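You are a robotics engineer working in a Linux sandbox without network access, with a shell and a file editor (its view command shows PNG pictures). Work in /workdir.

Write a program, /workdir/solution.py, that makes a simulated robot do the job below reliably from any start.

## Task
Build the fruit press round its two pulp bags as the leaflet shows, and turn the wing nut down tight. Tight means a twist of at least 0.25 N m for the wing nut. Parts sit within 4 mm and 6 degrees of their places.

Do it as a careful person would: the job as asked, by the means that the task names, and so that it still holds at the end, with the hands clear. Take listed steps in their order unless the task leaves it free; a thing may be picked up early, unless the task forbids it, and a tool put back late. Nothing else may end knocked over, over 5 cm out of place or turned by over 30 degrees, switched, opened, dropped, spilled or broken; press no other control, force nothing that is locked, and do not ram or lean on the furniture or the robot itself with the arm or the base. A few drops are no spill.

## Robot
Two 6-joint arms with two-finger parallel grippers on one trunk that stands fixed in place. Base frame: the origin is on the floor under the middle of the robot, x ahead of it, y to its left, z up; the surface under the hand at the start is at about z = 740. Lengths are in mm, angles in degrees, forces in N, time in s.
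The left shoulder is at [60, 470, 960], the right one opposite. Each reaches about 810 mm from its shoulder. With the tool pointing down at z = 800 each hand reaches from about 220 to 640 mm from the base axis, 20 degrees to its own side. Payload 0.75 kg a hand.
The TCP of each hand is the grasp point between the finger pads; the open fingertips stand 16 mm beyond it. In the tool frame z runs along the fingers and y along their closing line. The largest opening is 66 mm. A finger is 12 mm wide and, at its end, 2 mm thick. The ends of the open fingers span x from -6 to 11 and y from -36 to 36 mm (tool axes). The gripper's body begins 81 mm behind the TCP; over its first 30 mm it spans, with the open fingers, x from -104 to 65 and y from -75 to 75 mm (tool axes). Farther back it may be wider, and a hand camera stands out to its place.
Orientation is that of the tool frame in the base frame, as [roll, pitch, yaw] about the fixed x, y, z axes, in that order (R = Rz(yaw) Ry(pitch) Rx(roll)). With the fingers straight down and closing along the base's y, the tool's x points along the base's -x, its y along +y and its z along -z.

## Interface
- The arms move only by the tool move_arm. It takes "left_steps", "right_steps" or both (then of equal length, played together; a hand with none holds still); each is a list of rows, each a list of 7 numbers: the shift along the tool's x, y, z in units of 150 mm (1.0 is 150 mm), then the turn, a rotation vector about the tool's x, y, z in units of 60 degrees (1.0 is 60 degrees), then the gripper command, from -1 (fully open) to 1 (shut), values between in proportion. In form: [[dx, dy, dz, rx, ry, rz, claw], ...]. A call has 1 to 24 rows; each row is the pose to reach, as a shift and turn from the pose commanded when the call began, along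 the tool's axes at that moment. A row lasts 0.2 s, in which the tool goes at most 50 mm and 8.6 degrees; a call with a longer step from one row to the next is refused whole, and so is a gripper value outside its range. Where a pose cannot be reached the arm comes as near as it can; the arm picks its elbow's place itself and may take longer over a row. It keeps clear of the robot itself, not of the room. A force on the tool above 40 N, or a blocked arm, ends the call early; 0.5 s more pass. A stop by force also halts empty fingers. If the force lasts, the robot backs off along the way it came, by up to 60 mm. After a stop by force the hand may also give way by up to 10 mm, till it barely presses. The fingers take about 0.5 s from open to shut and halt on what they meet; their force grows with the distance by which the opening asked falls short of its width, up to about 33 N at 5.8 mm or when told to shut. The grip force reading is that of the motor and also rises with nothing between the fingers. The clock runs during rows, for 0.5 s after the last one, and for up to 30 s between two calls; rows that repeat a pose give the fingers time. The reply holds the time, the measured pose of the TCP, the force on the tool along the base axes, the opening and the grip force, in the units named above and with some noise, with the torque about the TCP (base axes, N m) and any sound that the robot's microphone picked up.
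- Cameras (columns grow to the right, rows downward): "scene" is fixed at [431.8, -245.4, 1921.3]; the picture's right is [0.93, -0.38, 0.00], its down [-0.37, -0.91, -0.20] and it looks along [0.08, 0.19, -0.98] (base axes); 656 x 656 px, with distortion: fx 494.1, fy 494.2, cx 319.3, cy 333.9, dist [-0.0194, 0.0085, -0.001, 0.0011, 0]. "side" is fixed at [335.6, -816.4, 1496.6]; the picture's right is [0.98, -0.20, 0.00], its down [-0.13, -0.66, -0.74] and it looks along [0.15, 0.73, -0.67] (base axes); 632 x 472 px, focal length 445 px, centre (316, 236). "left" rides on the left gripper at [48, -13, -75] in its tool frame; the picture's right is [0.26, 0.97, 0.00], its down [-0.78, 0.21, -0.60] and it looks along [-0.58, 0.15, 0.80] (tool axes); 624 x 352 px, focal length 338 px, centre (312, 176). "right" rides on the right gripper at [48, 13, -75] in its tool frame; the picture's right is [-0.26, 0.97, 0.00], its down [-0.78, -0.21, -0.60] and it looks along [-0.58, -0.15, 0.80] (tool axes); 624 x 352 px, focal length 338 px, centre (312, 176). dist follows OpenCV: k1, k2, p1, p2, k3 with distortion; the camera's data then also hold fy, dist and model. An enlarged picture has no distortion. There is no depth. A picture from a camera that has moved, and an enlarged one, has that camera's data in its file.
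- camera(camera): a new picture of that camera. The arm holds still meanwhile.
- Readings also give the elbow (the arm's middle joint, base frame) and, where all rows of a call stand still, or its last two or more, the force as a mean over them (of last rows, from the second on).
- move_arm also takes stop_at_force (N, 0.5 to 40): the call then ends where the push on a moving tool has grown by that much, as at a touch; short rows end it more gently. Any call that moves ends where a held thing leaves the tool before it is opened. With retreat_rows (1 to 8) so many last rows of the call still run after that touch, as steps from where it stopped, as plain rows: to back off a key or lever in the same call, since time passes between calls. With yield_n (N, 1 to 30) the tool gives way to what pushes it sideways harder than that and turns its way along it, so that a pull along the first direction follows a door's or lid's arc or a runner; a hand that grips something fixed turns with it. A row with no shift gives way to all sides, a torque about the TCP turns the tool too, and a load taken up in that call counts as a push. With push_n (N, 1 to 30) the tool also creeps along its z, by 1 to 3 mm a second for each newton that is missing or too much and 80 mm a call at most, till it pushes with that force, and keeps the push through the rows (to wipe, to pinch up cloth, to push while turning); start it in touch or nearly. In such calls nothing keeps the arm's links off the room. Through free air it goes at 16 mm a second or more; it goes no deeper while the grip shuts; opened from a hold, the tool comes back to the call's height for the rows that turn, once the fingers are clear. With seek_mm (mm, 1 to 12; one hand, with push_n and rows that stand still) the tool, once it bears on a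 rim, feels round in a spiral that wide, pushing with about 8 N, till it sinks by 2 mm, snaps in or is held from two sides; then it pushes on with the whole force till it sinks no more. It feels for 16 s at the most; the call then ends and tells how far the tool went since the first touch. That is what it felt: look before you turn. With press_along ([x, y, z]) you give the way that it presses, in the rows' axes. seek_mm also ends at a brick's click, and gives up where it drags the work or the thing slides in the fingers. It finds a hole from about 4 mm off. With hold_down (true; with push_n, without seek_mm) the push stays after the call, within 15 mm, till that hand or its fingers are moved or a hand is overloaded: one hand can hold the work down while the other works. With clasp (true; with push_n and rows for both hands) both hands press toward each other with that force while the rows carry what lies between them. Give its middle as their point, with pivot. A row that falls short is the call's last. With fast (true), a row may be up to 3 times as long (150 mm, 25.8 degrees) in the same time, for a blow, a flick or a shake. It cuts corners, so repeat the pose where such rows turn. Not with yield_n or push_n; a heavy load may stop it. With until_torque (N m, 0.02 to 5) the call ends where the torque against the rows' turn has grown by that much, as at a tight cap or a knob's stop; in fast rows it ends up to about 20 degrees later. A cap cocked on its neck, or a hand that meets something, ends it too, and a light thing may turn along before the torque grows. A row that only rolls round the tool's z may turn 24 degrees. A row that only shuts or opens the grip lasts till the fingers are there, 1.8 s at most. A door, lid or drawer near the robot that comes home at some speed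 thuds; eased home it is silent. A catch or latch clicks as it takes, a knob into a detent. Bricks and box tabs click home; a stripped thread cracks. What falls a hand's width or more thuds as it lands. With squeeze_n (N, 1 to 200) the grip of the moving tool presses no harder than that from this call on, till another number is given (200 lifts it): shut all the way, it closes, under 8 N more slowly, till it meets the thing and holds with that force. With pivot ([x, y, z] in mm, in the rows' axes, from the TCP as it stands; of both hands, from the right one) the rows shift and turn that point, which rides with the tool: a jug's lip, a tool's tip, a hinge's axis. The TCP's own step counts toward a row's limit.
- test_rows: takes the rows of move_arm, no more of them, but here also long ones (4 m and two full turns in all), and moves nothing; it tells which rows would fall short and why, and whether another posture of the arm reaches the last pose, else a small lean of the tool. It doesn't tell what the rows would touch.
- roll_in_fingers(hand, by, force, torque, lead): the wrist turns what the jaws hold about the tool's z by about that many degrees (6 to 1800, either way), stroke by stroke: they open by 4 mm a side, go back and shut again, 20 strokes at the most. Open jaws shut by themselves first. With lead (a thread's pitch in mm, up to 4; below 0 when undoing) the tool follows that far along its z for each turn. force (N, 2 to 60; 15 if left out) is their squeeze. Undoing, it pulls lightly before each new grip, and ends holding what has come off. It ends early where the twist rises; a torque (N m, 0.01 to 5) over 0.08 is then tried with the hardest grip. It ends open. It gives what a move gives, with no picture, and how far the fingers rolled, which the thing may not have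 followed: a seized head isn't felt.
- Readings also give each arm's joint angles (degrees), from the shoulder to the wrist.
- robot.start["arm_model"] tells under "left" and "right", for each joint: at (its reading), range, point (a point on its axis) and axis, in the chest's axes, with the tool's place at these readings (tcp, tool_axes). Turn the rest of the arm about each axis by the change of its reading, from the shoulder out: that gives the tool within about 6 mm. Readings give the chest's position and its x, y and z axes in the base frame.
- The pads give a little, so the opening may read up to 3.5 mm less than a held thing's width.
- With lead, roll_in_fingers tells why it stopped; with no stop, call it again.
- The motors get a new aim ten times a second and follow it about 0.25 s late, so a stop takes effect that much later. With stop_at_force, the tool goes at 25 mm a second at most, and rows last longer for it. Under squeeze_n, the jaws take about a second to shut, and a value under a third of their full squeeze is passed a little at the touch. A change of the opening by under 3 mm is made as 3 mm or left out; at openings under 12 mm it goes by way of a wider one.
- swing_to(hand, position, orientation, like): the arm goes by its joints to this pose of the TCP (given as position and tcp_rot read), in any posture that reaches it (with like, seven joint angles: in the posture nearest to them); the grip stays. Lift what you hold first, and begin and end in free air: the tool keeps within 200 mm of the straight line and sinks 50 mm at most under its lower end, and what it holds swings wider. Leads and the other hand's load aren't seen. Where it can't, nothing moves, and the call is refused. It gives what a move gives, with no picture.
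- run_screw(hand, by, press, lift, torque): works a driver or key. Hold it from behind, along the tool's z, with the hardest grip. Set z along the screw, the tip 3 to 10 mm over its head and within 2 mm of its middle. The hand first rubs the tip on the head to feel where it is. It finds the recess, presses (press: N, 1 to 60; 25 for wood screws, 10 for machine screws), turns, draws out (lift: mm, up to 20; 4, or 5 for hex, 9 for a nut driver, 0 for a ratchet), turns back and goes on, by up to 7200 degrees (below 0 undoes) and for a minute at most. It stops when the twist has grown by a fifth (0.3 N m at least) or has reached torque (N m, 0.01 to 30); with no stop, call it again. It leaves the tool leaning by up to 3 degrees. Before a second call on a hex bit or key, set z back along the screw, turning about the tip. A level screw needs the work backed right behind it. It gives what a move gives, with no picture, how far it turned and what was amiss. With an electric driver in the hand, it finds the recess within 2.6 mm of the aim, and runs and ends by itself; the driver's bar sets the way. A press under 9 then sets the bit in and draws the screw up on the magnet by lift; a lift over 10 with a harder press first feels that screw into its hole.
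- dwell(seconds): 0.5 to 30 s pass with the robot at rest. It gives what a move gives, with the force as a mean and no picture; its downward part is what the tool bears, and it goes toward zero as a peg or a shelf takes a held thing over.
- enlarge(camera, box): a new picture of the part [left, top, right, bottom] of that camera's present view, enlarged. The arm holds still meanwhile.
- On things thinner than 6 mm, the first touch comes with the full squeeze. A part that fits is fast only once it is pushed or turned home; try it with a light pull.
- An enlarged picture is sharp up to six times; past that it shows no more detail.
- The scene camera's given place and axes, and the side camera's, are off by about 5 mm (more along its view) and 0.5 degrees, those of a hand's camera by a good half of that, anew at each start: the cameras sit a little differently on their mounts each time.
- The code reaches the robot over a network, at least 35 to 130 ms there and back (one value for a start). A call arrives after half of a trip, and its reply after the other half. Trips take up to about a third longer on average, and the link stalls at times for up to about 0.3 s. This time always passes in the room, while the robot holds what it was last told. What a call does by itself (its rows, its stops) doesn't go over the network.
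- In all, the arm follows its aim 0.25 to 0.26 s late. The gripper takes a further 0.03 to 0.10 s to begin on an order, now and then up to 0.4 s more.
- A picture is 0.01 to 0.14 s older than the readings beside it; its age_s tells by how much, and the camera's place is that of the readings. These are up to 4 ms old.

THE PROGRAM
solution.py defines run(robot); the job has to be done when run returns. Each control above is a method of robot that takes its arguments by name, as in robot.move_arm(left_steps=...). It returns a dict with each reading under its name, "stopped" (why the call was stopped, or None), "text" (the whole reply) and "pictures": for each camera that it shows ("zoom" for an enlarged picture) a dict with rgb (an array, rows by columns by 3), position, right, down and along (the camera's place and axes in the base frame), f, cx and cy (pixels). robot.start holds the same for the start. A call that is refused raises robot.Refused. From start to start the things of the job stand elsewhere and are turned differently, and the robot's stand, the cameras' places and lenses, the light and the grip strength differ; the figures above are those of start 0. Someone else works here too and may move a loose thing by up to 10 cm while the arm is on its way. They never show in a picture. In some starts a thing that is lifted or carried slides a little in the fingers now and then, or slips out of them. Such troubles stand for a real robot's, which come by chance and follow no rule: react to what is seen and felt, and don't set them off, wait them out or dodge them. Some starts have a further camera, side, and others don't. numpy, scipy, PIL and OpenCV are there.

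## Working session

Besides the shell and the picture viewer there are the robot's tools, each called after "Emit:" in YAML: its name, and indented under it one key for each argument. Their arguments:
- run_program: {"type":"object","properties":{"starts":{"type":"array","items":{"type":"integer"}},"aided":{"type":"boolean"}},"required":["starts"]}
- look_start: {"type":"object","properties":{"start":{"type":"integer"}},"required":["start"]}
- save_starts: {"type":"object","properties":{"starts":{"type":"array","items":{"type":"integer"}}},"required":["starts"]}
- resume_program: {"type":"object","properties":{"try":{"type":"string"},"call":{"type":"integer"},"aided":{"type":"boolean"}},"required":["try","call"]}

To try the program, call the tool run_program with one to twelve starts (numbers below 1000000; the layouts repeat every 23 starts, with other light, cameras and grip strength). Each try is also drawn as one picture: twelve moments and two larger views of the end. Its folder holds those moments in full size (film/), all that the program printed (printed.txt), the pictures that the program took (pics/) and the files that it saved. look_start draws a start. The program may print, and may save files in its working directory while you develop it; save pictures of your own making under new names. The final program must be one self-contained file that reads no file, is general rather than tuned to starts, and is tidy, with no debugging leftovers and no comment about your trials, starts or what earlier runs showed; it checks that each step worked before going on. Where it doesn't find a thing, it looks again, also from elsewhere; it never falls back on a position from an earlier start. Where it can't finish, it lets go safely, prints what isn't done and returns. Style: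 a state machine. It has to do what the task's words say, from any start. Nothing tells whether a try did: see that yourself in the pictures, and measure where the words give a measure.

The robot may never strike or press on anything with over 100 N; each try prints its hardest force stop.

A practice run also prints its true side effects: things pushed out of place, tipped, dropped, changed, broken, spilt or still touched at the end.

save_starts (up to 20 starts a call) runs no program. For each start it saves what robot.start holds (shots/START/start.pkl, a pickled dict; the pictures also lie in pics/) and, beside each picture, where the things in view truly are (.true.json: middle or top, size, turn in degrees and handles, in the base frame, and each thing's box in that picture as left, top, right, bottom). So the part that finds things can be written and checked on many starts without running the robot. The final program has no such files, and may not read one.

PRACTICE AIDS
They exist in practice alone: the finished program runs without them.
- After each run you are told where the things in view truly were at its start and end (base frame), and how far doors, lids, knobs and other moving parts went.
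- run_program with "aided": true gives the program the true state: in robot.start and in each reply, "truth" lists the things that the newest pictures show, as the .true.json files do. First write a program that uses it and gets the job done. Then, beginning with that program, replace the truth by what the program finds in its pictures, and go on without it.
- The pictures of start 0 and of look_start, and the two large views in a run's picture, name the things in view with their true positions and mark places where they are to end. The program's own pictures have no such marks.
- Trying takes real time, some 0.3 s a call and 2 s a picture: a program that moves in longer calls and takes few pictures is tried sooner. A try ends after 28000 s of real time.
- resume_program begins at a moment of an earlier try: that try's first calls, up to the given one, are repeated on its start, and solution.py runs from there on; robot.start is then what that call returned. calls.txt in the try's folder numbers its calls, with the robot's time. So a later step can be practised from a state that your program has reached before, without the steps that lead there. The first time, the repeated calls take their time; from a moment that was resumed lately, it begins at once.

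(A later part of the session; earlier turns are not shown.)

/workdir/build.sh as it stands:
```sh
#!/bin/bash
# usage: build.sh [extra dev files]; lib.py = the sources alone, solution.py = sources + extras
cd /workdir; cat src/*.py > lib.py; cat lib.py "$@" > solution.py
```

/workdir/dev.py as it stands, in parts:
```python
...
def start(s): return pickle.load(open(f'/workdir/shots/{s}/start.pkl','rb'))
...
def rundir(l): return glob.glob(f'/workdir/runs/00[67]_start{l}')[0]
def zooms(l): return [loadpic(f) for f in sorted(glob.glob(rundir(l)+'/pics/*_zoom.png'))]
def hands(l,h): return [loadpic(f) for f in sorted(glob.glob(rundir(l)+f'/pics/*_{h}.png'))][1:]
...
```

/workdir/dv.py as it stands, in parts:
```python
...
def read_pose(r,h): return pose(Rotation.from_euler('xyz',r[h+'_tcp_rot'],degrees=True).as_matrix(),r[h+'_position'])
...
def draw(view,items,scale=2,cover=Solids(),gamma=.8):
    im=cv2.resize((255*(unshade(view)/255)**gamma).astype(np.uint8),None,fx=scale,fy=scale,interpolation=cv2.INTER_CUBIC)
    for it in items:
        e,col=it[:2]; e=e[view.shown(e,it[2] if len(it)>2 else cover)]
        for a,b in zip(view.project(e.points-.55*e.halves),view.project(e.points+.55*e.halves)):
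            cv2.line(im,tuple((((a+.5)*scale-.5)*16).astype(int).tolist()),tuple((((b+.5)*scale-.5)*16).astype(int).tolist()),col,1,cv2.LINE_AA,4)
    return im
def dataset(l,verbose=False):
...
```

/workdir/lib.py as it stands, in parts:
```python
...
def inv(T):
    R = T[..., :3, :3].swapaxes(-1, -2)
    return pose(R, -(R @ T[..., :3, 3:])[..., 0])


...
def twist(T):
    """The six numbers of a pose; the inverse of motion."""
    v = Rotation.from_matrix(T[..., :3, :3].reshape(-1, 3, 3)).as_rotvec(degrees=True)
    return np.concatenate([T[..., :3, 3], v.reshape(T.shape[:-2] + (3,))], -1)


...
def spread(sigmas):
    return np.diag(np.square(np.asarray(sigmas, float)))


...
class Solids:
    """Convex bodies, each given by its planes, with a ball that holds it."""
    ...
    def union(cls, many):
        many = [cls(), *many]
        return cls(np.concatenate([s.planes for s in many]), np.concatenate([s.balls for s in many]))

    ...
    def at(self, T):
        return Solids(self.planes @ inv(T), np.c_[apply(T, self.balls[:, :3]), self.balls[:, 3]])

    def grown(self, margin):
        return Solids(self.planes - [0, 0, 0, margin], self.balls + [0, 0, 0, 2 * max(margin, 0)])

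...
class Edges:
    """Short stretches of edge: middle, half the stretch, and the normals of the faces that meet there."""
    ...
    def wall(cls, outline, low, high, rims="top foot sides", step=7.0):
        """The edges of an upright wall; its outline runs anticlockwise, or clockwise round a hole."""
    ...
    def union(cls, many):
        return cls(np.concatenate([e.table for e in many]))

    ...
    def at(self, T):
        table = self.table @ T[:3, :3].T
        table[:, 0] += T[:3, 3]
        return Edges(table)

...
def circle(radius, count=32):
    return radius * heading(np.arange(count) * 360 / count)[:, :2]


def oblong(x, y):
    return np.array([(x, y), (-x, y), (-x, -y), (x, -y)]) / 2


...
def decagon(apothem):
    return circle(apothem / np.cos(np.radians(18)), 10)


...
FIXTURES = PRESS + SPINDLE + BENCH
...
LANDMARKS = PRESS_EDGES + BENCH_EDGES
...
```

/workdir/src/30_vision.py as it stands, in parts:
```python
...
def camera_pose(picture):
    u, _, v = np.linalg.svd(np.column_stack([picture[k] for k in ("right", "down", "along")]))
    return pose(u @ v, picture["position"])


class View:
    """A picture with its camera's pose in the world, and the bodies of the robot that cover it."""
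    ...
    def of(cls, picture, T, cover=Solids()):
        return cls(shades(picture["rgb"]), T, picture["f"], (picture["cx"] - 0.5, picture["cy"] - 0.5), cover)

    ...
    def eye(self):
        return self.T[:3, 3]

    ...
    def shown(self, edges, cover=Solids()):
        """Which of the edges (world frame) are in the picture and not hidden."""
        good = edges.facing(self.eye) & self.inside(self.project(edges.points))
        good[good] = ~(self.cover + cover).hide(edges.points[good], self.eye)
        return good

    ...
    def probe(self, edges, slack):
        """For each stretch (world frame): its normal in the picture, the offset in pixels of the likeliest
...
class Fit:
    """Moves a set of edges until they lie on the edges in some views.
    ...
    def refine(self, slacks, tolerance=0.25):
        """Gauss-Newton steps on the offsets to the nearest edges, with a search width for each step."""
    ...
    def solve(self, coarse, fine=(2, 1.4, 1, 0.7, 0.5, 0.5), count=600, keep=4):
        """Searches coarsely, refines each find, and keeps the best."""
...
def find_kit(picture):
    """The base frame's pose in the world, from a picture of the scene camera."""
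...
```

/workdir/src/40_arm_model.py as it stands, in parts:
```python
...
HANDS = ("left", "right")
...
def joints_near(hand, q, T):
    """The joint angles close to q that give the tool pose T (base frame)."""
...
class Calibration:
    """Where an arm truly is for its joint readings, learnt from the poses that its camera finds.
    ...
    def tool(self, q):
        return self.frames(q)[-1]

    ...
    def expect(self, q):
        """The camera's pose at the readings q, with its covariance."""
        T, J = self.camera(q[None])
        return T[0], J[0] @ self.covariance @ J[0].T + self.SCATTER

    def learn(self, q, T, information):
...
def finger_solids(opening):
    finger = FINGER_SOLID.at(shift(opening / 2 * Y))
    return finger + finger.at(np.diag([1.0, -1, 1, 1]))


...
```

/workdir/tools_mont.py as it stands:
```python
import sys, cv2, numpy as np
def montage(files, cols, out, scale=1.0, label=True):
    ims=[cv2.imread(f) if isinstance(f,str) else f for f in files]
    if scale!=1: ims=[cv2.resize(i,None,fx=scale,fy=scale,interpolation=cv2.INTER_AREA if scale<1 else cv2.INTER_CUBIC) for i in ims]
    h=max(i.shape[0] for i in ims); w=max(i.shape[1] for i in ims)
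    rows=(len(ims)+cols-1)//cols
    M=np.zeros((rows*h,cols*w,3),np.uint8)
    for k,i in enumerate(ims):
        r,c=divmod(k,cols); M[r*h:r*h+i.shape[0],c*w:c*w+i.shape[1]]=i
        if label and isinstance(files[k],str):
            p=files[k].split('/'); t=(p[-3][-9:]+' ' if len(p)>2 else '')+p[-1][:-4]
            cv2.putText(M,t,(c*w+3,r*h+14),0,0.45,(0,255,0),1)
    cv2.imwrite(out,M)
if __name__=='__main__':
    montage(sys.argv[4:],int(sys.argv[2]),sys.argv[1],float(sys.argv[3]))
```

View /workdir/tmp/tops0.png

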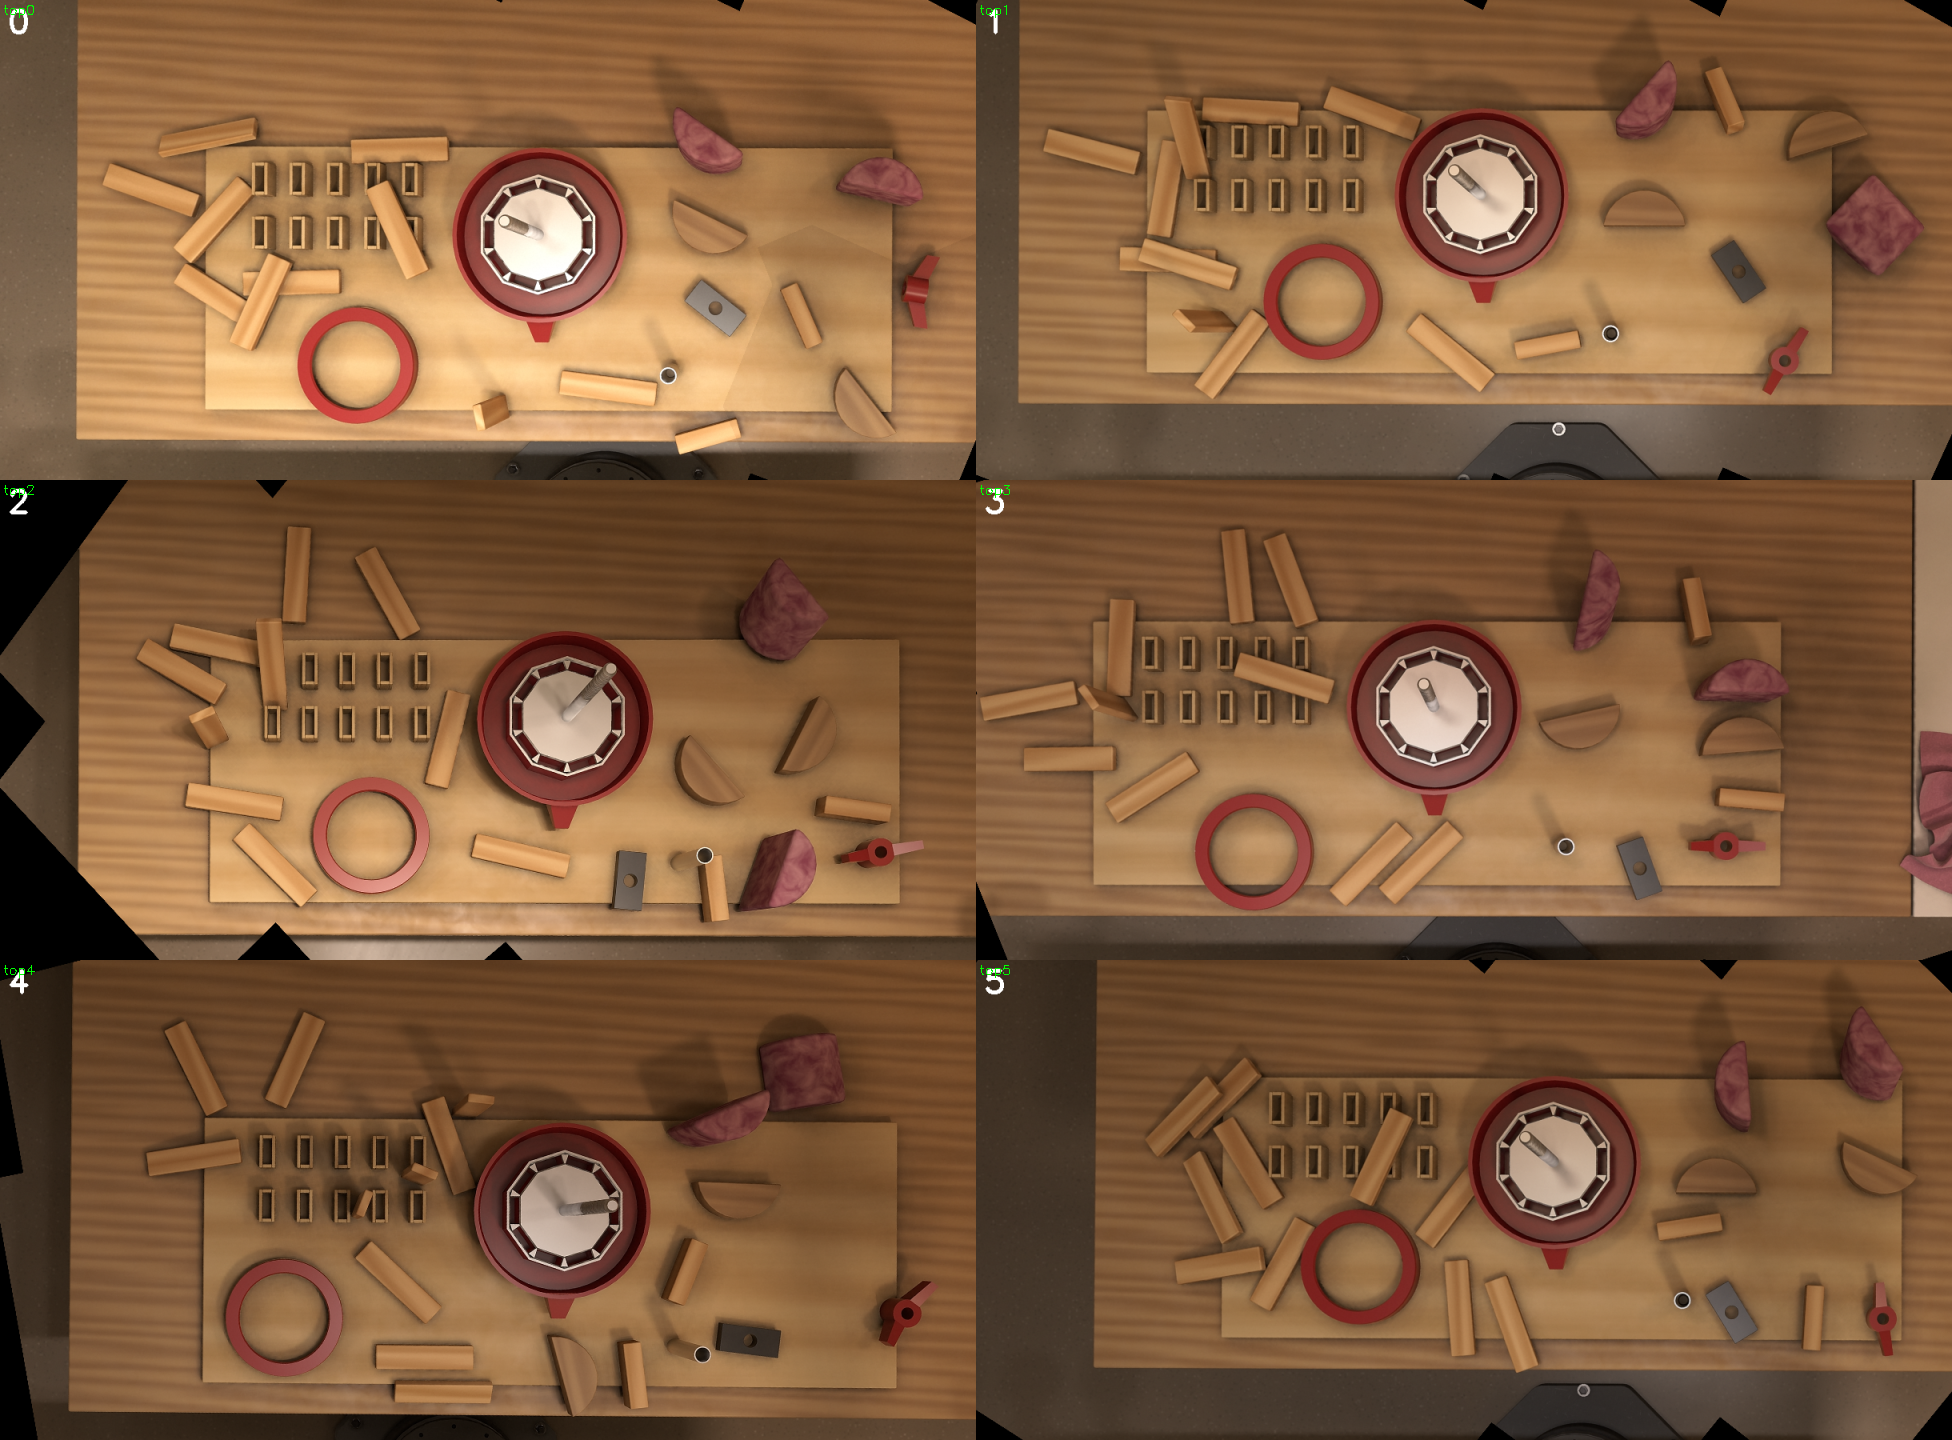

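```bash
cd /workdir && export OMP_NUM_THREADS=1 OPENBLAS_NUM_THREADS=1 && ./build.sh && cat > tmp/t1.py <<'E'
from dv import *
D=dataset(4,True)
ims=[draw(v,[(LANDMARKS,(0,255,0),FIXTURES.grown(-.8))],1) for h in HANDS for v in D['views'][h]]
cv2.imwrite('tmp/a.png',np.vstack([np.hstack(ims[i:i+3]) for i in range(0,12,3)]))
E
PYTHONPATH=. python tmp/t1.py
```

```text
Traceback (most recent call last):
  File "/workdir/tmp/t1.py", line 1, in <module>
    from dv import *
  File "/workdir/dv.py", line 2, in <module>
    import dev, pickle, time, glob, json
  File "/workdir/dev.py", line 1, in <module>
    import pickle, json, cv2, numpy as np
ModuleNotFoundError: No module named 'cv2'
```

```bash
cd /workdir && echo $PYTHONPATH && cat > py <<'E'
#!/bin/bash
export OMP_NUM_THREADS=1 OPENBLAS_NUM_THREADS=1 PYTHONPATH=$PYTHONPATH:/workdir
cd /workdir; cat src/*.py > lib.py.$$ && mv lib.py.$$ lib.py; exec python "$@"
E
chmod +x py && ./py tmp/t1.py
```

```text
4 kit [501.79 -27.17  -0.     0.     0.    -1.  ] scene [ 11.28 -11.33  -6.44  -0.5   -0.57  -0.56] 0.79 1.1 s
   l 0.82/281/16.9 0.37/246/2.3 0.70/323/6.3 0.71/87/3.7 0.65/69/1.4 0.76/179/1.6 res 2.2 0.26 roll 2.0 cam [-1.9  0.9  3.5  0.1 -0.2 -0.1] 0.4 s
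   r 0.62/229/21.5 0.37/202/1.3 0.22/196/0.9 0.46/96/14.5 0.17/26/0.7 0.20/122/0.8 res 0.9 0.18 roll -0.6 cam [-0.4  0.8  0.1  0.3 -0.1 -0. ] 0.4 s
```

View /workdir/tmp/a.png

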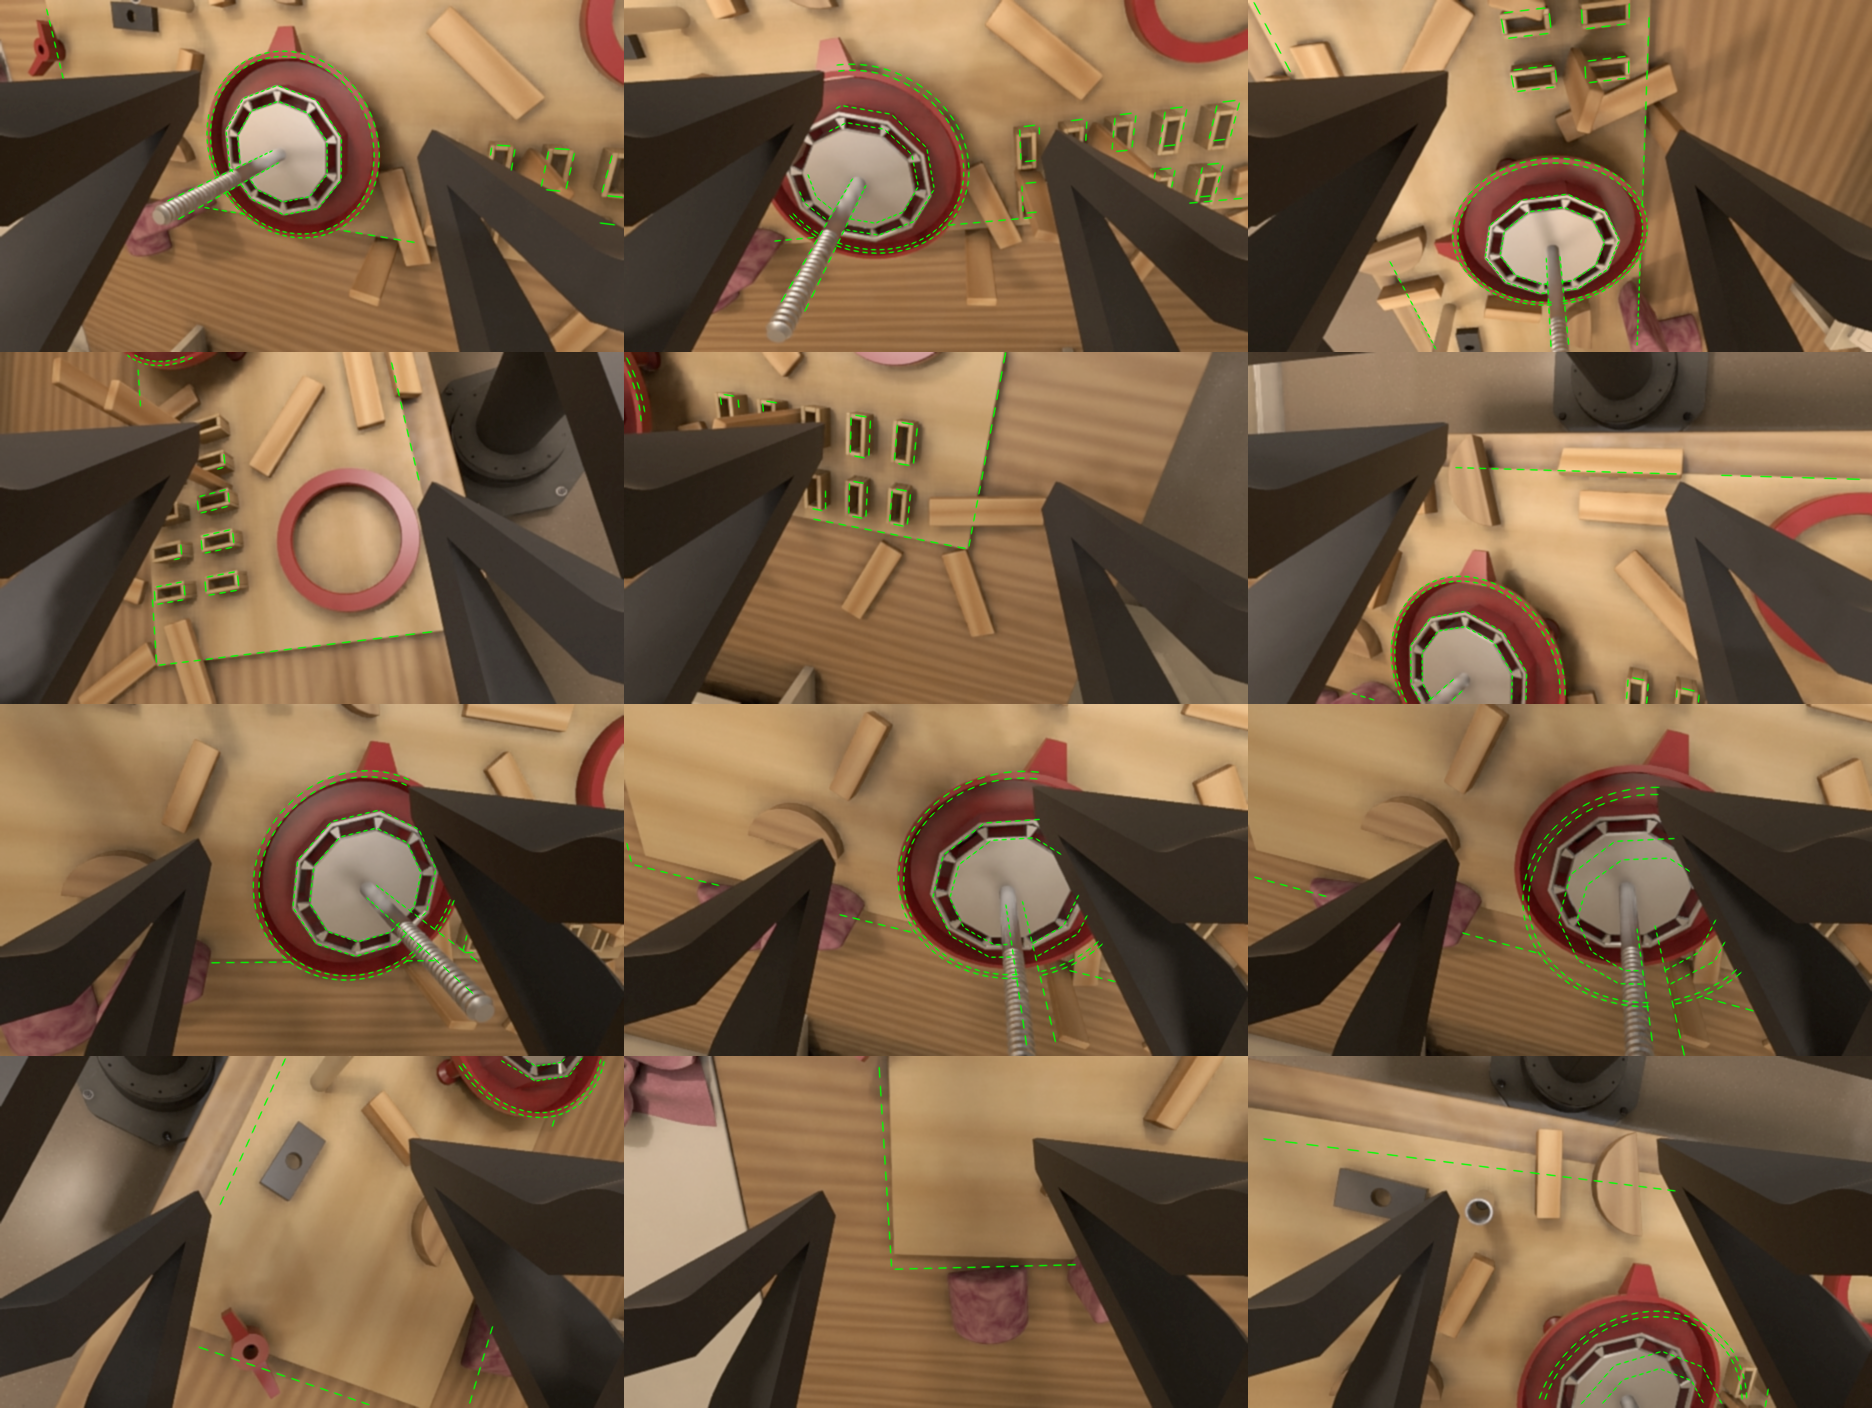

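```bash
cd /workdir && cat > tmp/t2.py <<'E'
from dv import *
fs=sorted(glob.glob('runs/005_start0/pics/*_left.png'))[1:]
ims=[cv2.imread(f) for f in fs]
print(len(ims))
cv2.imwrite('tmp/a.png',np.vstack([np.hstack(ims[i:i+3]) for i in (0,6,12,18)]))
E
./py tmp/t2.py; ls runs/003_start0/pics runs/004_start0/pics | grep png | tr '\n' ' '
```

```text
22
000_left.png 000_right.png 000_scene.png 000_side.png 001_zoom.png 002_zoom.png 003_zoom.png 004_zoom.png 005_zoom.png 006_zoom.png 007_zoom.png 008_zoom.png 009_zoom.png 010_zoom.png 011_zoom.png 012_zoom.png 013_zoom.png 014_zoom.png 015_zoom.png 016_zoom.png 017_zoom.png 000_left.png 000_right.png 000_scene.png 000_side.png 007_left.png 008_scene.png 009_zoom.png 013_scene.png 014_side.png 015_zoom.png 016_zoom.png 
```

View /workdir/tmp/a.png

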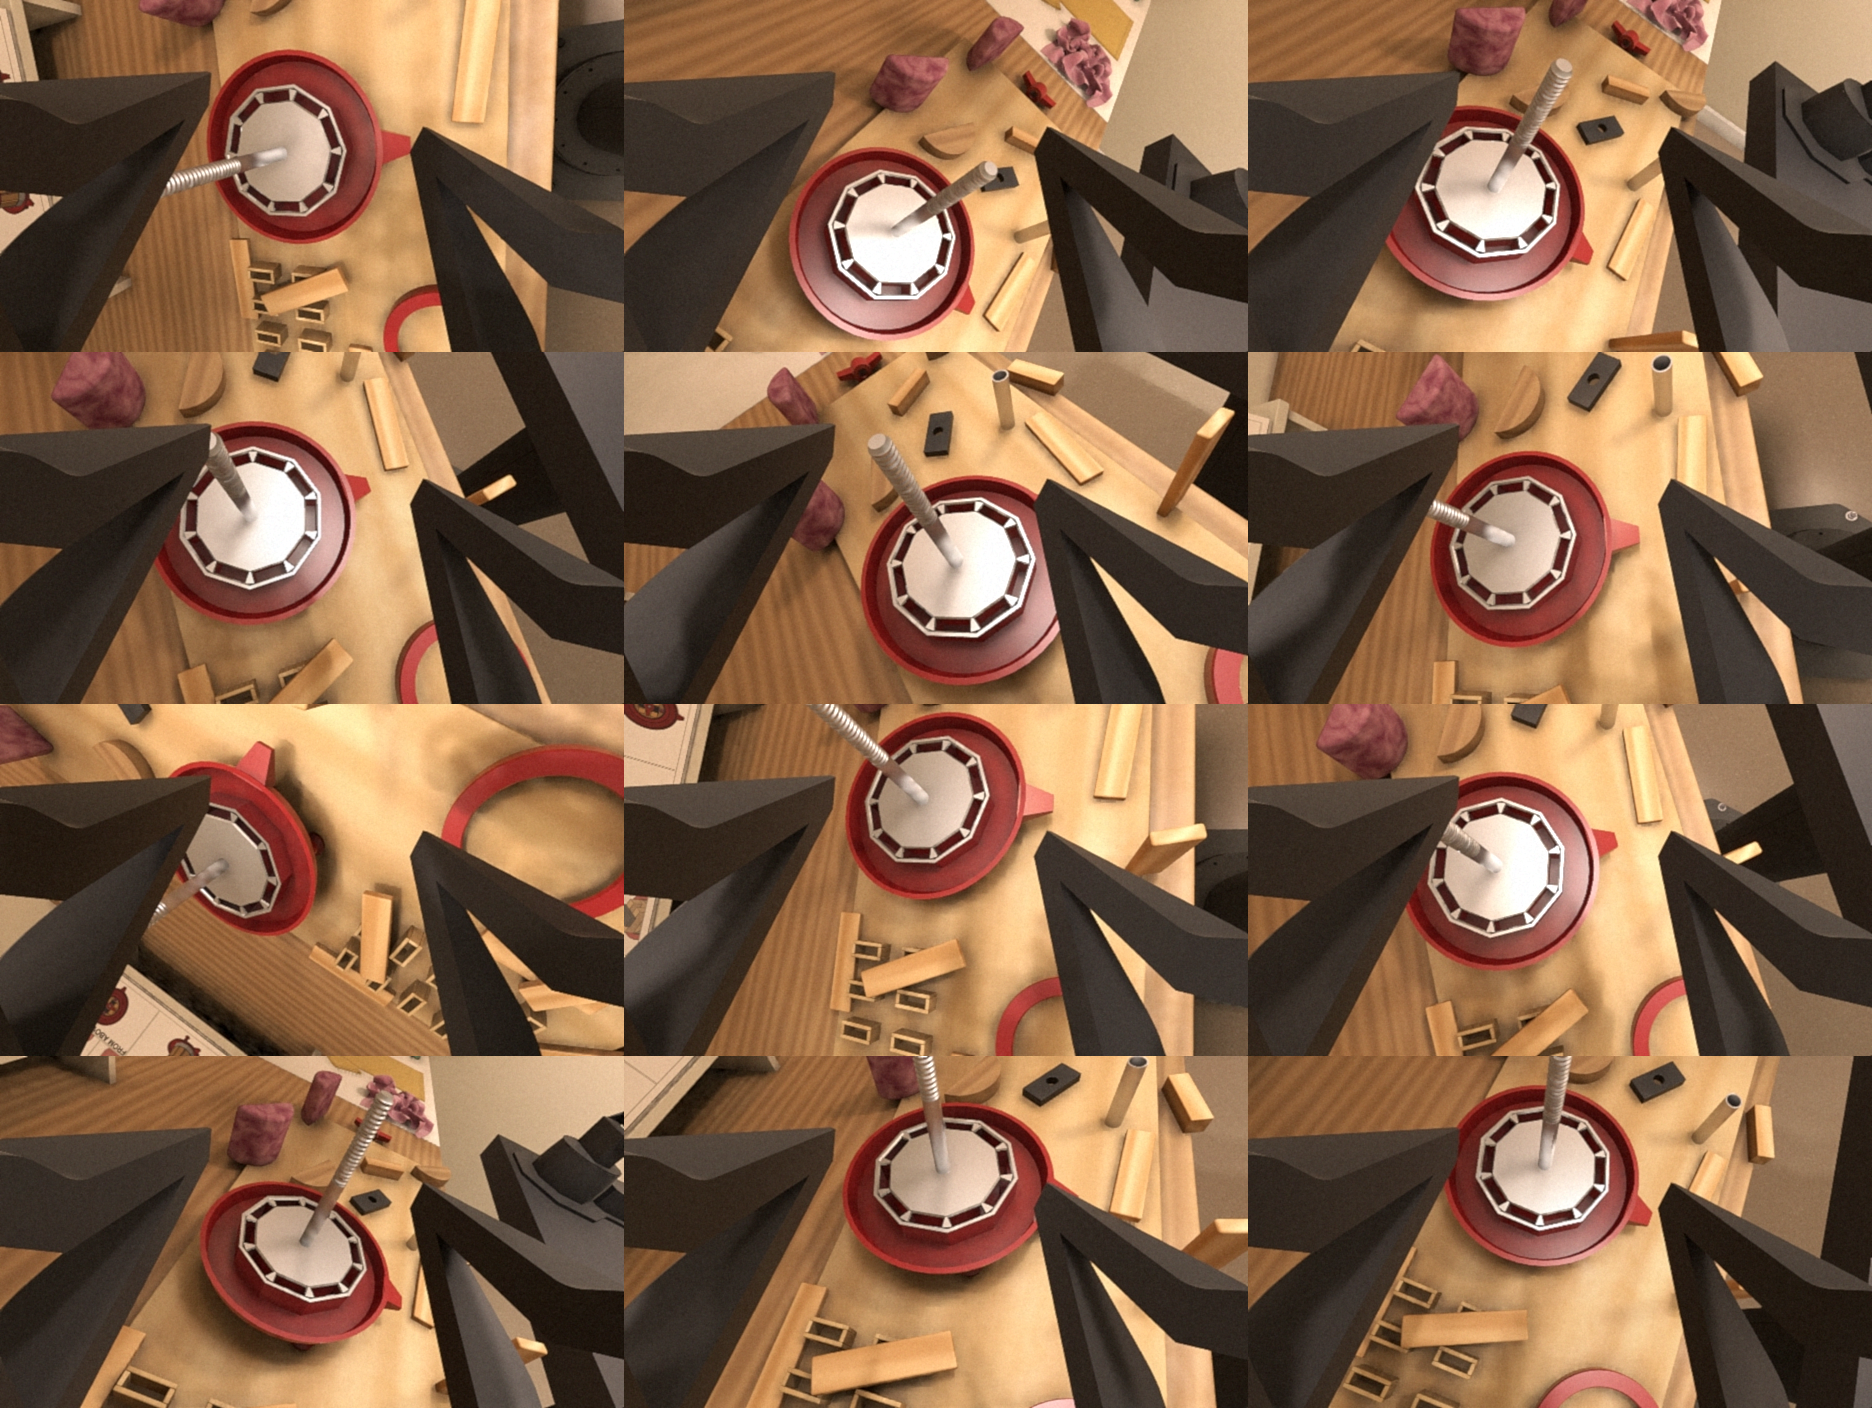

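```bash
cd /workdir && cat > tmp/t3.py <<'E'
from dv import *
import sys
def hand_views(l,h,base):
    st=dev.start(l); log=pickle.load(open(dev.rundir(l)+'/log.pkl','rb'))
    mount=inv(read_pose(st,h))@camera_pose(st['pictures'][h]); c=Calibration(h,base,mount); out=[]
    for p,e in zip(dev.hands(l,h),[e for e in log if e['h']==h]):
        q=joints_near(h,np.delete(e['r'][h+'_joint angles'],2),camera_pose(p)@inv(mount))
        T,cov=c.expect(q); v=View.of(p,T); v.q=q; v.cover=finger_solids(66).grown(3).at(c.tool(q)); v.age=p.get('age_s'); out.append(v)
    return c,out
ALL={}
for l in range(23):
    Zs=dev.zooms(l); base=find_kit(Zs[0])
    for h in HANDS:
        t=time.process_time()
        c,vs=hand_views(l,h,base); s=''
        c0=Calibration(h,base,c.given_mount)
        for v in vs[:3]:
            v.T,cov=c0.expect(v.q)
            f=Fit(LANDMARKS,np.eye(4),[v],v.T,cov,body=FIXTURES).solve((12,8,5,3,2),(4,3,2,2,1.4,1,1,.7,.5,.5),1200,8)
            T=inv(f.pose)@v.T; c.learn(v.q,T,f.information); s+=f' {f.quality:.2f}'
        for rep in range(2):
          S=[];s+=' |'
          for v in vs:
            v.T,cov=c.expect(v.q); v.cover=finger_solids(66).grown(3).at(c.tool(v.q))
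            f=Fit(LANDMARKS,np.eye(4),[v],v.T,4*cov+spread([1,1,1,.3,.3,.3]),body=FIXTURES).solve((5,3,2),(3,2,1.4,1,1,.7,.5,.5),300,3)
            v.T=inv(f.pose)@v.T; S.append((v.q,v.T,f.information)); s+=f' {f.quality:.2f}'*rep; v.quality=f.quality
          c.sightings=[]
          for x in S: c.learn(*x)
        res=np.array([twist(inv(c.expect(v.q)[0])@v.T) for v in vs])
        print(l,h[0],s,'res',np.abs(res[:,:3]).max(1).round(1),np.abs(res[:,3:]).max().round(2),round(time.process_time()-t,1))
        ALL[l,h]=(c,[(v.q,v.T,v.quality) for v in vs])
pickle.dump(ALL,open('tmp/cal.pkl','wb'))
E
./py tmp/t3.py
```

```text
0 l  0.81 0.73 0.70 | | 0.80 0.73 0.69 0.67 0.62 0.68 res [0.7 0.3 3.1 4.1 3.  1.5] 0.7 1.4
0 r  0.80 0.79 0.73 | | 0.80 0.78 0.73 0.85 0.63 0.75 res [0.5 0.3 0.2 0.5 0.1 0.6] 0.14 1.4
1 l  0.89 0.89 0.82 | | 0.88 0.89 0.83 0.80 0.70 0.87 res [0.9 1.6 0.8 0.9 1.6 0.7] 0.28 1.2
1 r  0.80 0.79 0.75 | | 0.79 0.80 0.75 0.80 0.66 0.82 res [2.4 0.8 1.2 0.6 0.3 1.1] 0.64 1.4
2 l  0.84 0.79 0.75 | | 0.84 0.79 0.75 0.67 0.45 0.76 res [0.8 1.4 1.3 2.2 1.8 1.5] 0.32 1.2
2 r  0.89 0.87 0.85 | | 0.89 0.87 0.85 0.85 0.83 0.80 res [2.9 0.3 0.7 1.4 0.5 1.5] 0.51 1.3
3 l  0.88 0.87 0.85 | | 0.86 0.86 0.85 0.80 0.76 0.86 res [0.8 0.2 0.9 1.4 2.6 0.4] 0.33 1.3
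3 r  0.87 0.86 0.83 | | 0.87 0.86 0.84 0.83 0.83 0.83 res [0.7 0.2 0.2 0.7 0.  1. ] 0.14 1.2
4 l  0.83 0.81 0.71 | | 0.84 0.80 0.72 0.74 0.70 0.77 res [3.2 0.9 0.8 2.5 1.4 1.8] 0.41 1.0
4 r  0.68 0.83 0.54 | | 0.88 0.83 0.31 0.86 0.88 0.65 res [5.5 5.  2.2 7.2 8.5 3.6] 1.65 1.2
5 l  0.76 0.72 0.70 | | 0.76 0.72 0.69 0.70 0.53 0.78 res [0.6 1.2 0.6 0.2 1.5 1.7] 0.23 1.4
5 r  0.66 0.75 0.75 | | 0.77 0.75 0.75 0.77 0.71 0.79 res [1.1 1.4 0.3 0.4 0.2 0.6] 0.28 1.5
6 l  0.84 0.76 0.77 | | 0.42 0.77 0.78 0.77 0.74 0.79 res [2.7 0.4 1.9 3.9 3.7 0.9] 0.66 1.4
6 r  0.80 0.77 0.72 | | 0.81 0.77 0.72 0.79 0.72 0.78 res [0.8 0.3 0.2 0.8 0.2 1.3] 0.15 1.4
7 l  0.90 0.84 0.81 | | 0.90 0.83 0.81 0.72 0.61 0.83 res [1.  0.7 1.2 2.7 1.7 1. ] 0.35 1.5
7 r  0.81 0.76 0.75 | | 0.81 0.77 0.75 0.82 0.83 0.76 res [0.2 0.6 0.3 0.5 0.1 1.1] 0.17 1.6
8 l  0.87 0.88 0.85 | | 0.88 0.89 0.86 0.77 0.69 0.89 res [1.  1.  1.3 1.2 2.1 0.4] 0.23 1.7
8 r  0.83 0.79 0.75 | | 0.83 0.80 0.74 0.77 0.84 0.80 res [0.9 1.  1.  0.3 0.1 1.4] 0.27 1.4
9 l  0.75 0.72 0.67 | | 0.75 0.72 0.67 0.60 0.51 0.69 res [0.5 1.4 2.1 1.8 0.3 1.5] 0.37 1.4
9 r  0.90 0.88 0.86 | | 0.90 0.88 0.86 0.87 0.75 0.83 res [0.2 0.4 0.3 0.8 0.2 0.8] 0.14 1.6
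10 l  0.85 0.83 0.77 | | 0.85 0.83 0.77 0.75 0.73 0.80 res [0.6 0.5 1.4 2.9 1.6 1.1] 0.37 1.4
10 r  0.92 0.88 0.89 | | 0.92 0.89 0.89 0.92 0.73 0.86 res [0.6 0.7 0.4 0.7 0.2 0.4] 0.17 1.4
11 l  0.76 0.73 0.70 | | 0.77 0.73 0.70 0.69 0.57 0.72 res [3.8 1.3 2.3 5.9 4.3 1.6] 0.87 1.4
11 r  0.76 0.74 0.69 | | 0.77 0.75 0.69 0.75 0.61 0.73 res [0.6 0.5 0.2 0.2 0.2 0.9] 0.12 0.9
12 l  0.86 0.78 0.77 | | 0.86 0.78 0.77 0.71 0.65 0.71 res [1.8 0.9 2.3 1.8 2.  0.9] 0.36 1.2
12 r  0.85 0.82 0.73 | | 0.85 0.81 0.73 0.81 0.71 0.78 res [0.4 0.3 0.2 0.6 0.3 0.9] 0.1 1.2
13 l  0.74 0.71 0.71 | | 0.75 0.72 0.71 0.73 0.71 0.79 res [0.4 0.9 0.5 1.5 2.  1.1] 0.33 1.1
13 r  0.78 0.72 0.74 | | 0.77 0.72 0.74 0.70 0.74 0.80 res [0.6 0.1 0.3 0.7 0.  1. ] 0.11 1.0
14 l  0.83 0.84 0.81 | | 0.83 0.85 0.81 0.75 0.83 0.81 res [1.3 0.8 0.5 0.7 1.5 0.5] 0.39 1.5
14 r  0.86 0.86 0.81 | | 0.87 0.86 0.81 0.77 0.58 0.77 res [0.6 1.  0.5 1.3 0.2 0.9] 0.2 1.1
15 l  0.89 0.82 0.78 | | 0.89 0.82 0.78 0.72 0.69 0.82 res [1.3 1.3 3.6 3.2 2.6 1.4] 0.54 1.5
15 r  0.88 0.84 0.81 | | 0.88 0.84 0.80 0.82 0.81 0.83 res [0.5 1.  0.4 0.7 0.4 1.5] 0.3 1.3
16 l  0.86 0.80 0.77 | | 0.85 0.80 0.77 0.71 0.68 0.74 res [1.4 0.8 1.7 1.9 2.5 1.4] 0.3 1.2
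16 r  0.78 0.84 0.84 | | 0.87 0.85 0.84 0.87 0.83 0.83 res [0.2 0.7 0.3 0.3 0.4 0.9] 0.2 1.3
17 l  0.88 0.85 0.78 | | 0.87 0.85 0.79 0.75 0.70 0.85 res [0.6 0.4 0.6 2.  2.  0.5] 0.26 1.3
17 r  0.90 0.86 0.84 | | 0.90 0.87 0.84 0.88 0.78 0.87 res [0.5 0.3 1.  0.3 0.2 0.8] 0.1 1.4
18 l  0.70 0.67 0.64 | | 0.71 0.67 0.63 0.72 0.73 0.70 res [2.3 0.5 2.7 2.1 2.7 1.3] 0.36 1.4
18 r  0.86 0.85 0.83 | | 0.44 0.86 0.83 0.83 0.73 0.83 res [3.  1.7 0.1 0.6 0.2 0.9] 0.85 1.4
19 l  0.88 0.80 0.79 | | 0.89 0.81 0.79 0.63 0.73 0.74 res [2.2 0.6 0.8 2.  1.3 0.6] 0.91 1.4
19 r  0.66 0.85 0.63 | | 0.88 0.85 0.87 0.79 0.74 0.85 res [1.1 0.6 0.3 0.3 0.3 0.3] 0.13 1.4
20 l  0.73 0.71 0.65 | | 0.73 0.72 0.65 0.67 0.72 0.75 res [1.2 0.9 0.6 2.  2.2 1. ] 0.33 1.2
20 r  0.71 0.71 0.67 | | 0.71 0.70 0.68 0.82 0.61 0.78 res [1.  0.8 0.5 0.1 0.4 1.4] 0.18 1.2
21 l  0.84 0.75 0.84 | | 0.84 0.85 0.84 0.82 0.79 0.85 res [1.1 0.7 0.8 0.8 1.8 0.7] 0.29 1.5
21 r  0.90 0.86 0.82 | | 0.90 0.86 0.82 0.69 0.60 0.83 res [0.6 0.5 0.2 0.7 0.1 0.5] 0.13 1.3
22 l  0.80 0.83 0.81 | | 0.80 0.83 0.81 0.72 0.69 0.84 res [0.6 0.4 0.6 1.4 4.1 1.1] 0.42 1.4
22 r  0.79 0.72 0.73 | | 0.78 0.74 0.73 0.68 0.57 0.75 res [1.1 0.4 1.  1.2 0.4 0.9] 0.18 1.3
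```

```bash
cd /workdir && cat > tmp/t4.py <<'E'
from dv import *
for s in range(0,40):
    st=dev.start(s); print(s,[(k[0],round(p['f']),round(p['cx']),round(p['cy']),p['rgb'].shape[1::-1],np.round(p['dist'][:2],3).tolist() if 'dist' in p else '') for k,p in st['pictures'].items() if k in HANDS], end='\n' if s<14 else '\r')
print(sum('dist' in dev.start(s)['pictures'][h] for s in range(40) for h in HANDS)); print(st['pictures']['left'].keys())
E
./py tmp/t4.py | cut -c1-200 | tr '\r' '\n' | (head -14; tail -2)
```

```text
0 [('r', 338, 312, 176, (624, 352), ''), ('l', 338, 312, 176, (624, 352), '')]
1 [('r', 338, 312, 176, (624, 352), ''), ('l', 338, 312, 176, (624, 352), '')]
2 [('r', 338, 312, 176, (624, 352), ''), ('l', 338, 312, 176, (624, 352), '')]
3 [('r', 338, 312, 176, (624, 352), ''), ('l', 338, 312, 176, (624, 352), '')]
4 [('r', 338, 312, 176, (624, 352), ''), ('l', 338, 312, 176, (624, 352), '')]
5 [('r', 338, 312, 176, (624, 352), ''), ('l', 338, 312, 176, (624, 352), '')]
6 [('r', 338, 312, 176, (624, 352), ''), ('l', 338, 312, 176, (624, 352), '')]
7 [('r', 338, 312, 176, (624, 352), ''), ('l', 338, 312, 176, (624, 352), '')]
8 [('r', 338, 312, 176, (624, 352), ''), ('l', 338, 312, 176, (624, 352), '')]
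9 [('r', 338, 312, 176, (624, 352), ''), ('l', 338, 312, 176, (624, 352), '')]
10 [('r', 338, 312, 176, (624, 352), ''), ('l', 338, 312, 176, (624, 352), '')]
11 [('r', 338, 312, 176, (624, 352), ''), ('l', 338, 312, 176, (624, 352), '')]
12 [('r', 338, 312, 176, (624, 352), ''), ('l', 338, 312, 176, (624, 352), '')]
13 [('r', 338, 312, 176, (624, 352), ''), ('l', 338, 312, 176, (624, 352), '')]
```

```bash
cd /workdir && cat >> dv.py <<'E'

def shape_fit(build,params,items,rounds=6,slacks=(2,1.5,1,.8,.6,.5),sig=3.0,verbose=True):
    """items: dicts(views, pose, frame(optional), cov, cover). build(p)->(edges, body). Fits params with each item's pose free."""
    p=dict(params); names=list(p); p0=np.array([p[n] for n in names],float)
    for it in range(rounds):
        slack=slacks[min(it,len(slacks)-1)]
        E0,body=build(p); dE=[]
        for n in names:
            for eps in (1e-4,-1e-4):
                E1=build({**p,n:p[n]+eps})[0]
                if len(E1)==len(E0): break
            dE.append((E1.points-E0.points)/eps)
        dE=np.array(dE); k=len(names); Hs=np.eye(k)/sig**2; gs=(p0-np.array([p[n] for n in names]))/sig**2; Q=[]
        for m in items:
            fr=m.get('frame'); 
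            f=Fit(E0,m['pose'],m['views'],m['pose'] if fr is None else fr,m['cov'],m.get('cover',Solids()),body).refine((slack,slack,slack)); m['pose']=T=f.pose; Q.append(f.quality); m['q']=f.quality
            H=np.zeros((6+k,6+k)); g=np.zeros(6+k); H[:6,:6]=f.prior; F=f.frame
            pl=E0.at(T); cover=f.cover+f.body.at(T)
            for view in m['views']:
                s=view.shown(pl,cover)
                if s.sum()<3: continue
                e=pl[s]; normal,offset,weight=view.probe(e,slack)
                ray=(e.points-view.eye)@view.T[:3,:3]; scale=view.focal/ray[:,2]
                push=np.c_[normal,-(normal*ray[:,:2]).sum(1)/ray[:,2]]@view.T[:3,:3].T*scale[:,None]
                Js=np.einsum('knj,nj->nk',dE[:,s]@T[:3,:3].T,push)
                pu,le=push@F[:3,:3],(e.points-F[:3,3])@F[:3,:3]
                J=np.hstack([pu,np.radians(np.cross(le,pu)),Js]); W=J.T*(weight/(.25+(.25*scale)**2)/4)
                H+=W@J; g+=W@offset
            A=np.linalg.inv(H[:6,:6]); Hs+=H[6:,6:]-H[6:,:6]@A@H[:6,6:]; gs+=g[6:]-H[6:,:6]@A@g[:6]
        d=np.linalg.solve(Hs,gs)
        for n,x in zip(names,d): p[n]+=x
        if verbose and it in (0,rounds-1): print('q',np.mean(Q).round(3),' '.join(f'{n}={p[n]:.2f}'+(f'({s:.2f})' if s>.15 else '') for n,s in zip(names,np.sqrt(np.diag(np.linalg.inv(Hs))))))
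    return p
E
cat > tmp/t5.py <<'E'
from dv import *
ALL=pickle.load(open('tmp/cal.pkl','rb'))
items=[]
for l in range(0,23,1):
    for h in HANDS:
        c,S=ALL[l,h]
        for p,(q,T,ql) in zip(dev.hands(l,h),S):
            if ql>.6 and l%2==1:
                v=View.of(p,T); v.cover=finger_solids(66).grown(3).at(T@inv(c.mount)); items.append(dict(views=[v],pose=np.eye(4),frame=T,cov=spread([3,3,3,.5,.5,.5])))
def build(p):
    so=[oblong(p['sx'],p['sy'])+[p['rx']+x*p['dx'],p['ry']+y*p['dy']] for x in (-1,1) for y in range(-2,3)]
    si=[oblong(p['ix'],p['iy'])+[p['rx']+x*p['dx'],p['ry']+y*p['dy']] for x in (-1,1) for y in range(-2,3)]
    mat=np.array([(p['x1'],p['y1']),(p['x0'],p['y1']),(p['x0'],p['y0']),(p['x1'],p['y0'])])
    E=Edges.union([Edges.wall(decagon(p['ring']),0,819,'top'),Edges.wall(decagon(p['floor']),0,p['fz'],'top'),
      Edges.wall(circle(p['ro'],64),0,p['rz'],'top',12),Edges.wall(circle(p['ri'],64)[::-1],0,p['rz'],'top',12),
      Edges.wall(circle(p['sr'],24),829,978,'sides',10),Edges.wall(circle(p['tr'],12),0,p['tz'],'top'),
      Edges.wall(mat,0,p['mz'],'top',16),*(Edges.wall(o,0,p['kz'],'top',14) for o in so),*(Edges.wall(o[::-1],0,p['kz'],'top',14) for o in si)])
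    return E,FIXTURES.grown(-1)
P=dict(ring=67.8,floor=52.8,fz=819,ro=104,ri=99,rz=809.5,sr=7,tr=5.3,tz=982,x0=-215,x1=115,y0=-430,y1=430,mz=752,rx=38,ry=260,dx=33,dy=46,sx=39.4,sy=19.4,ix=31.4,iy=11.4,kz=776)
P=shape_fit(build,P,items,8,(2,2,1.5,1,1,.8,.6,.5),sig=1.5)
E=build(P)[0]
ims=[draw(m['views'][0],[(E.at(m['pose']),(0,255,0),FIXTURES.grown(-2))],3) for m in (items[1],items[4])]
cv2.imwrite('tmp/a.png',np.vstack([ims[0][200:950],ims[1][:750]]))
E
time ./py tmp/t5.py
```

```text
q 0.857 ring=68.25 floor=53.33 fz=817.31 ro=104.02 ri=98.83 rz=808.37 sr=6.89 tr=5.82 tz=981.18(0.16) x0=-215.61(0.16) x1=115.09 y0=-431.00(0.35) y1=431.49(0.32) mz=750.71(0.19) rx=38.06 ry=259.76(0.18) dx=33.17 dy=46.33 sx=39.67 sy=19.37 ix=31.18 iy=10.92 kz=775.15
q 0.847 ring=68.26 floor=53.36 fz=817.24 ro=103.96 ri=98.76 rz=808.32 sr=7.00 tr=7.36 tz=982.67(0.17) x0=-215.42(0.16) x1=114.83 y0=-430.94(0.36) y1=430.85(0.32) mz=751.26(0.19) rx=38.05 ry=258.64(0.18) dx=33.11 dy=46.20 sx=39.75 sy=19.38 ix=30.99 iy=10.63 kz=775.90
real	0m15.001s
user	0m14.565s
sys	0m0.412s
```

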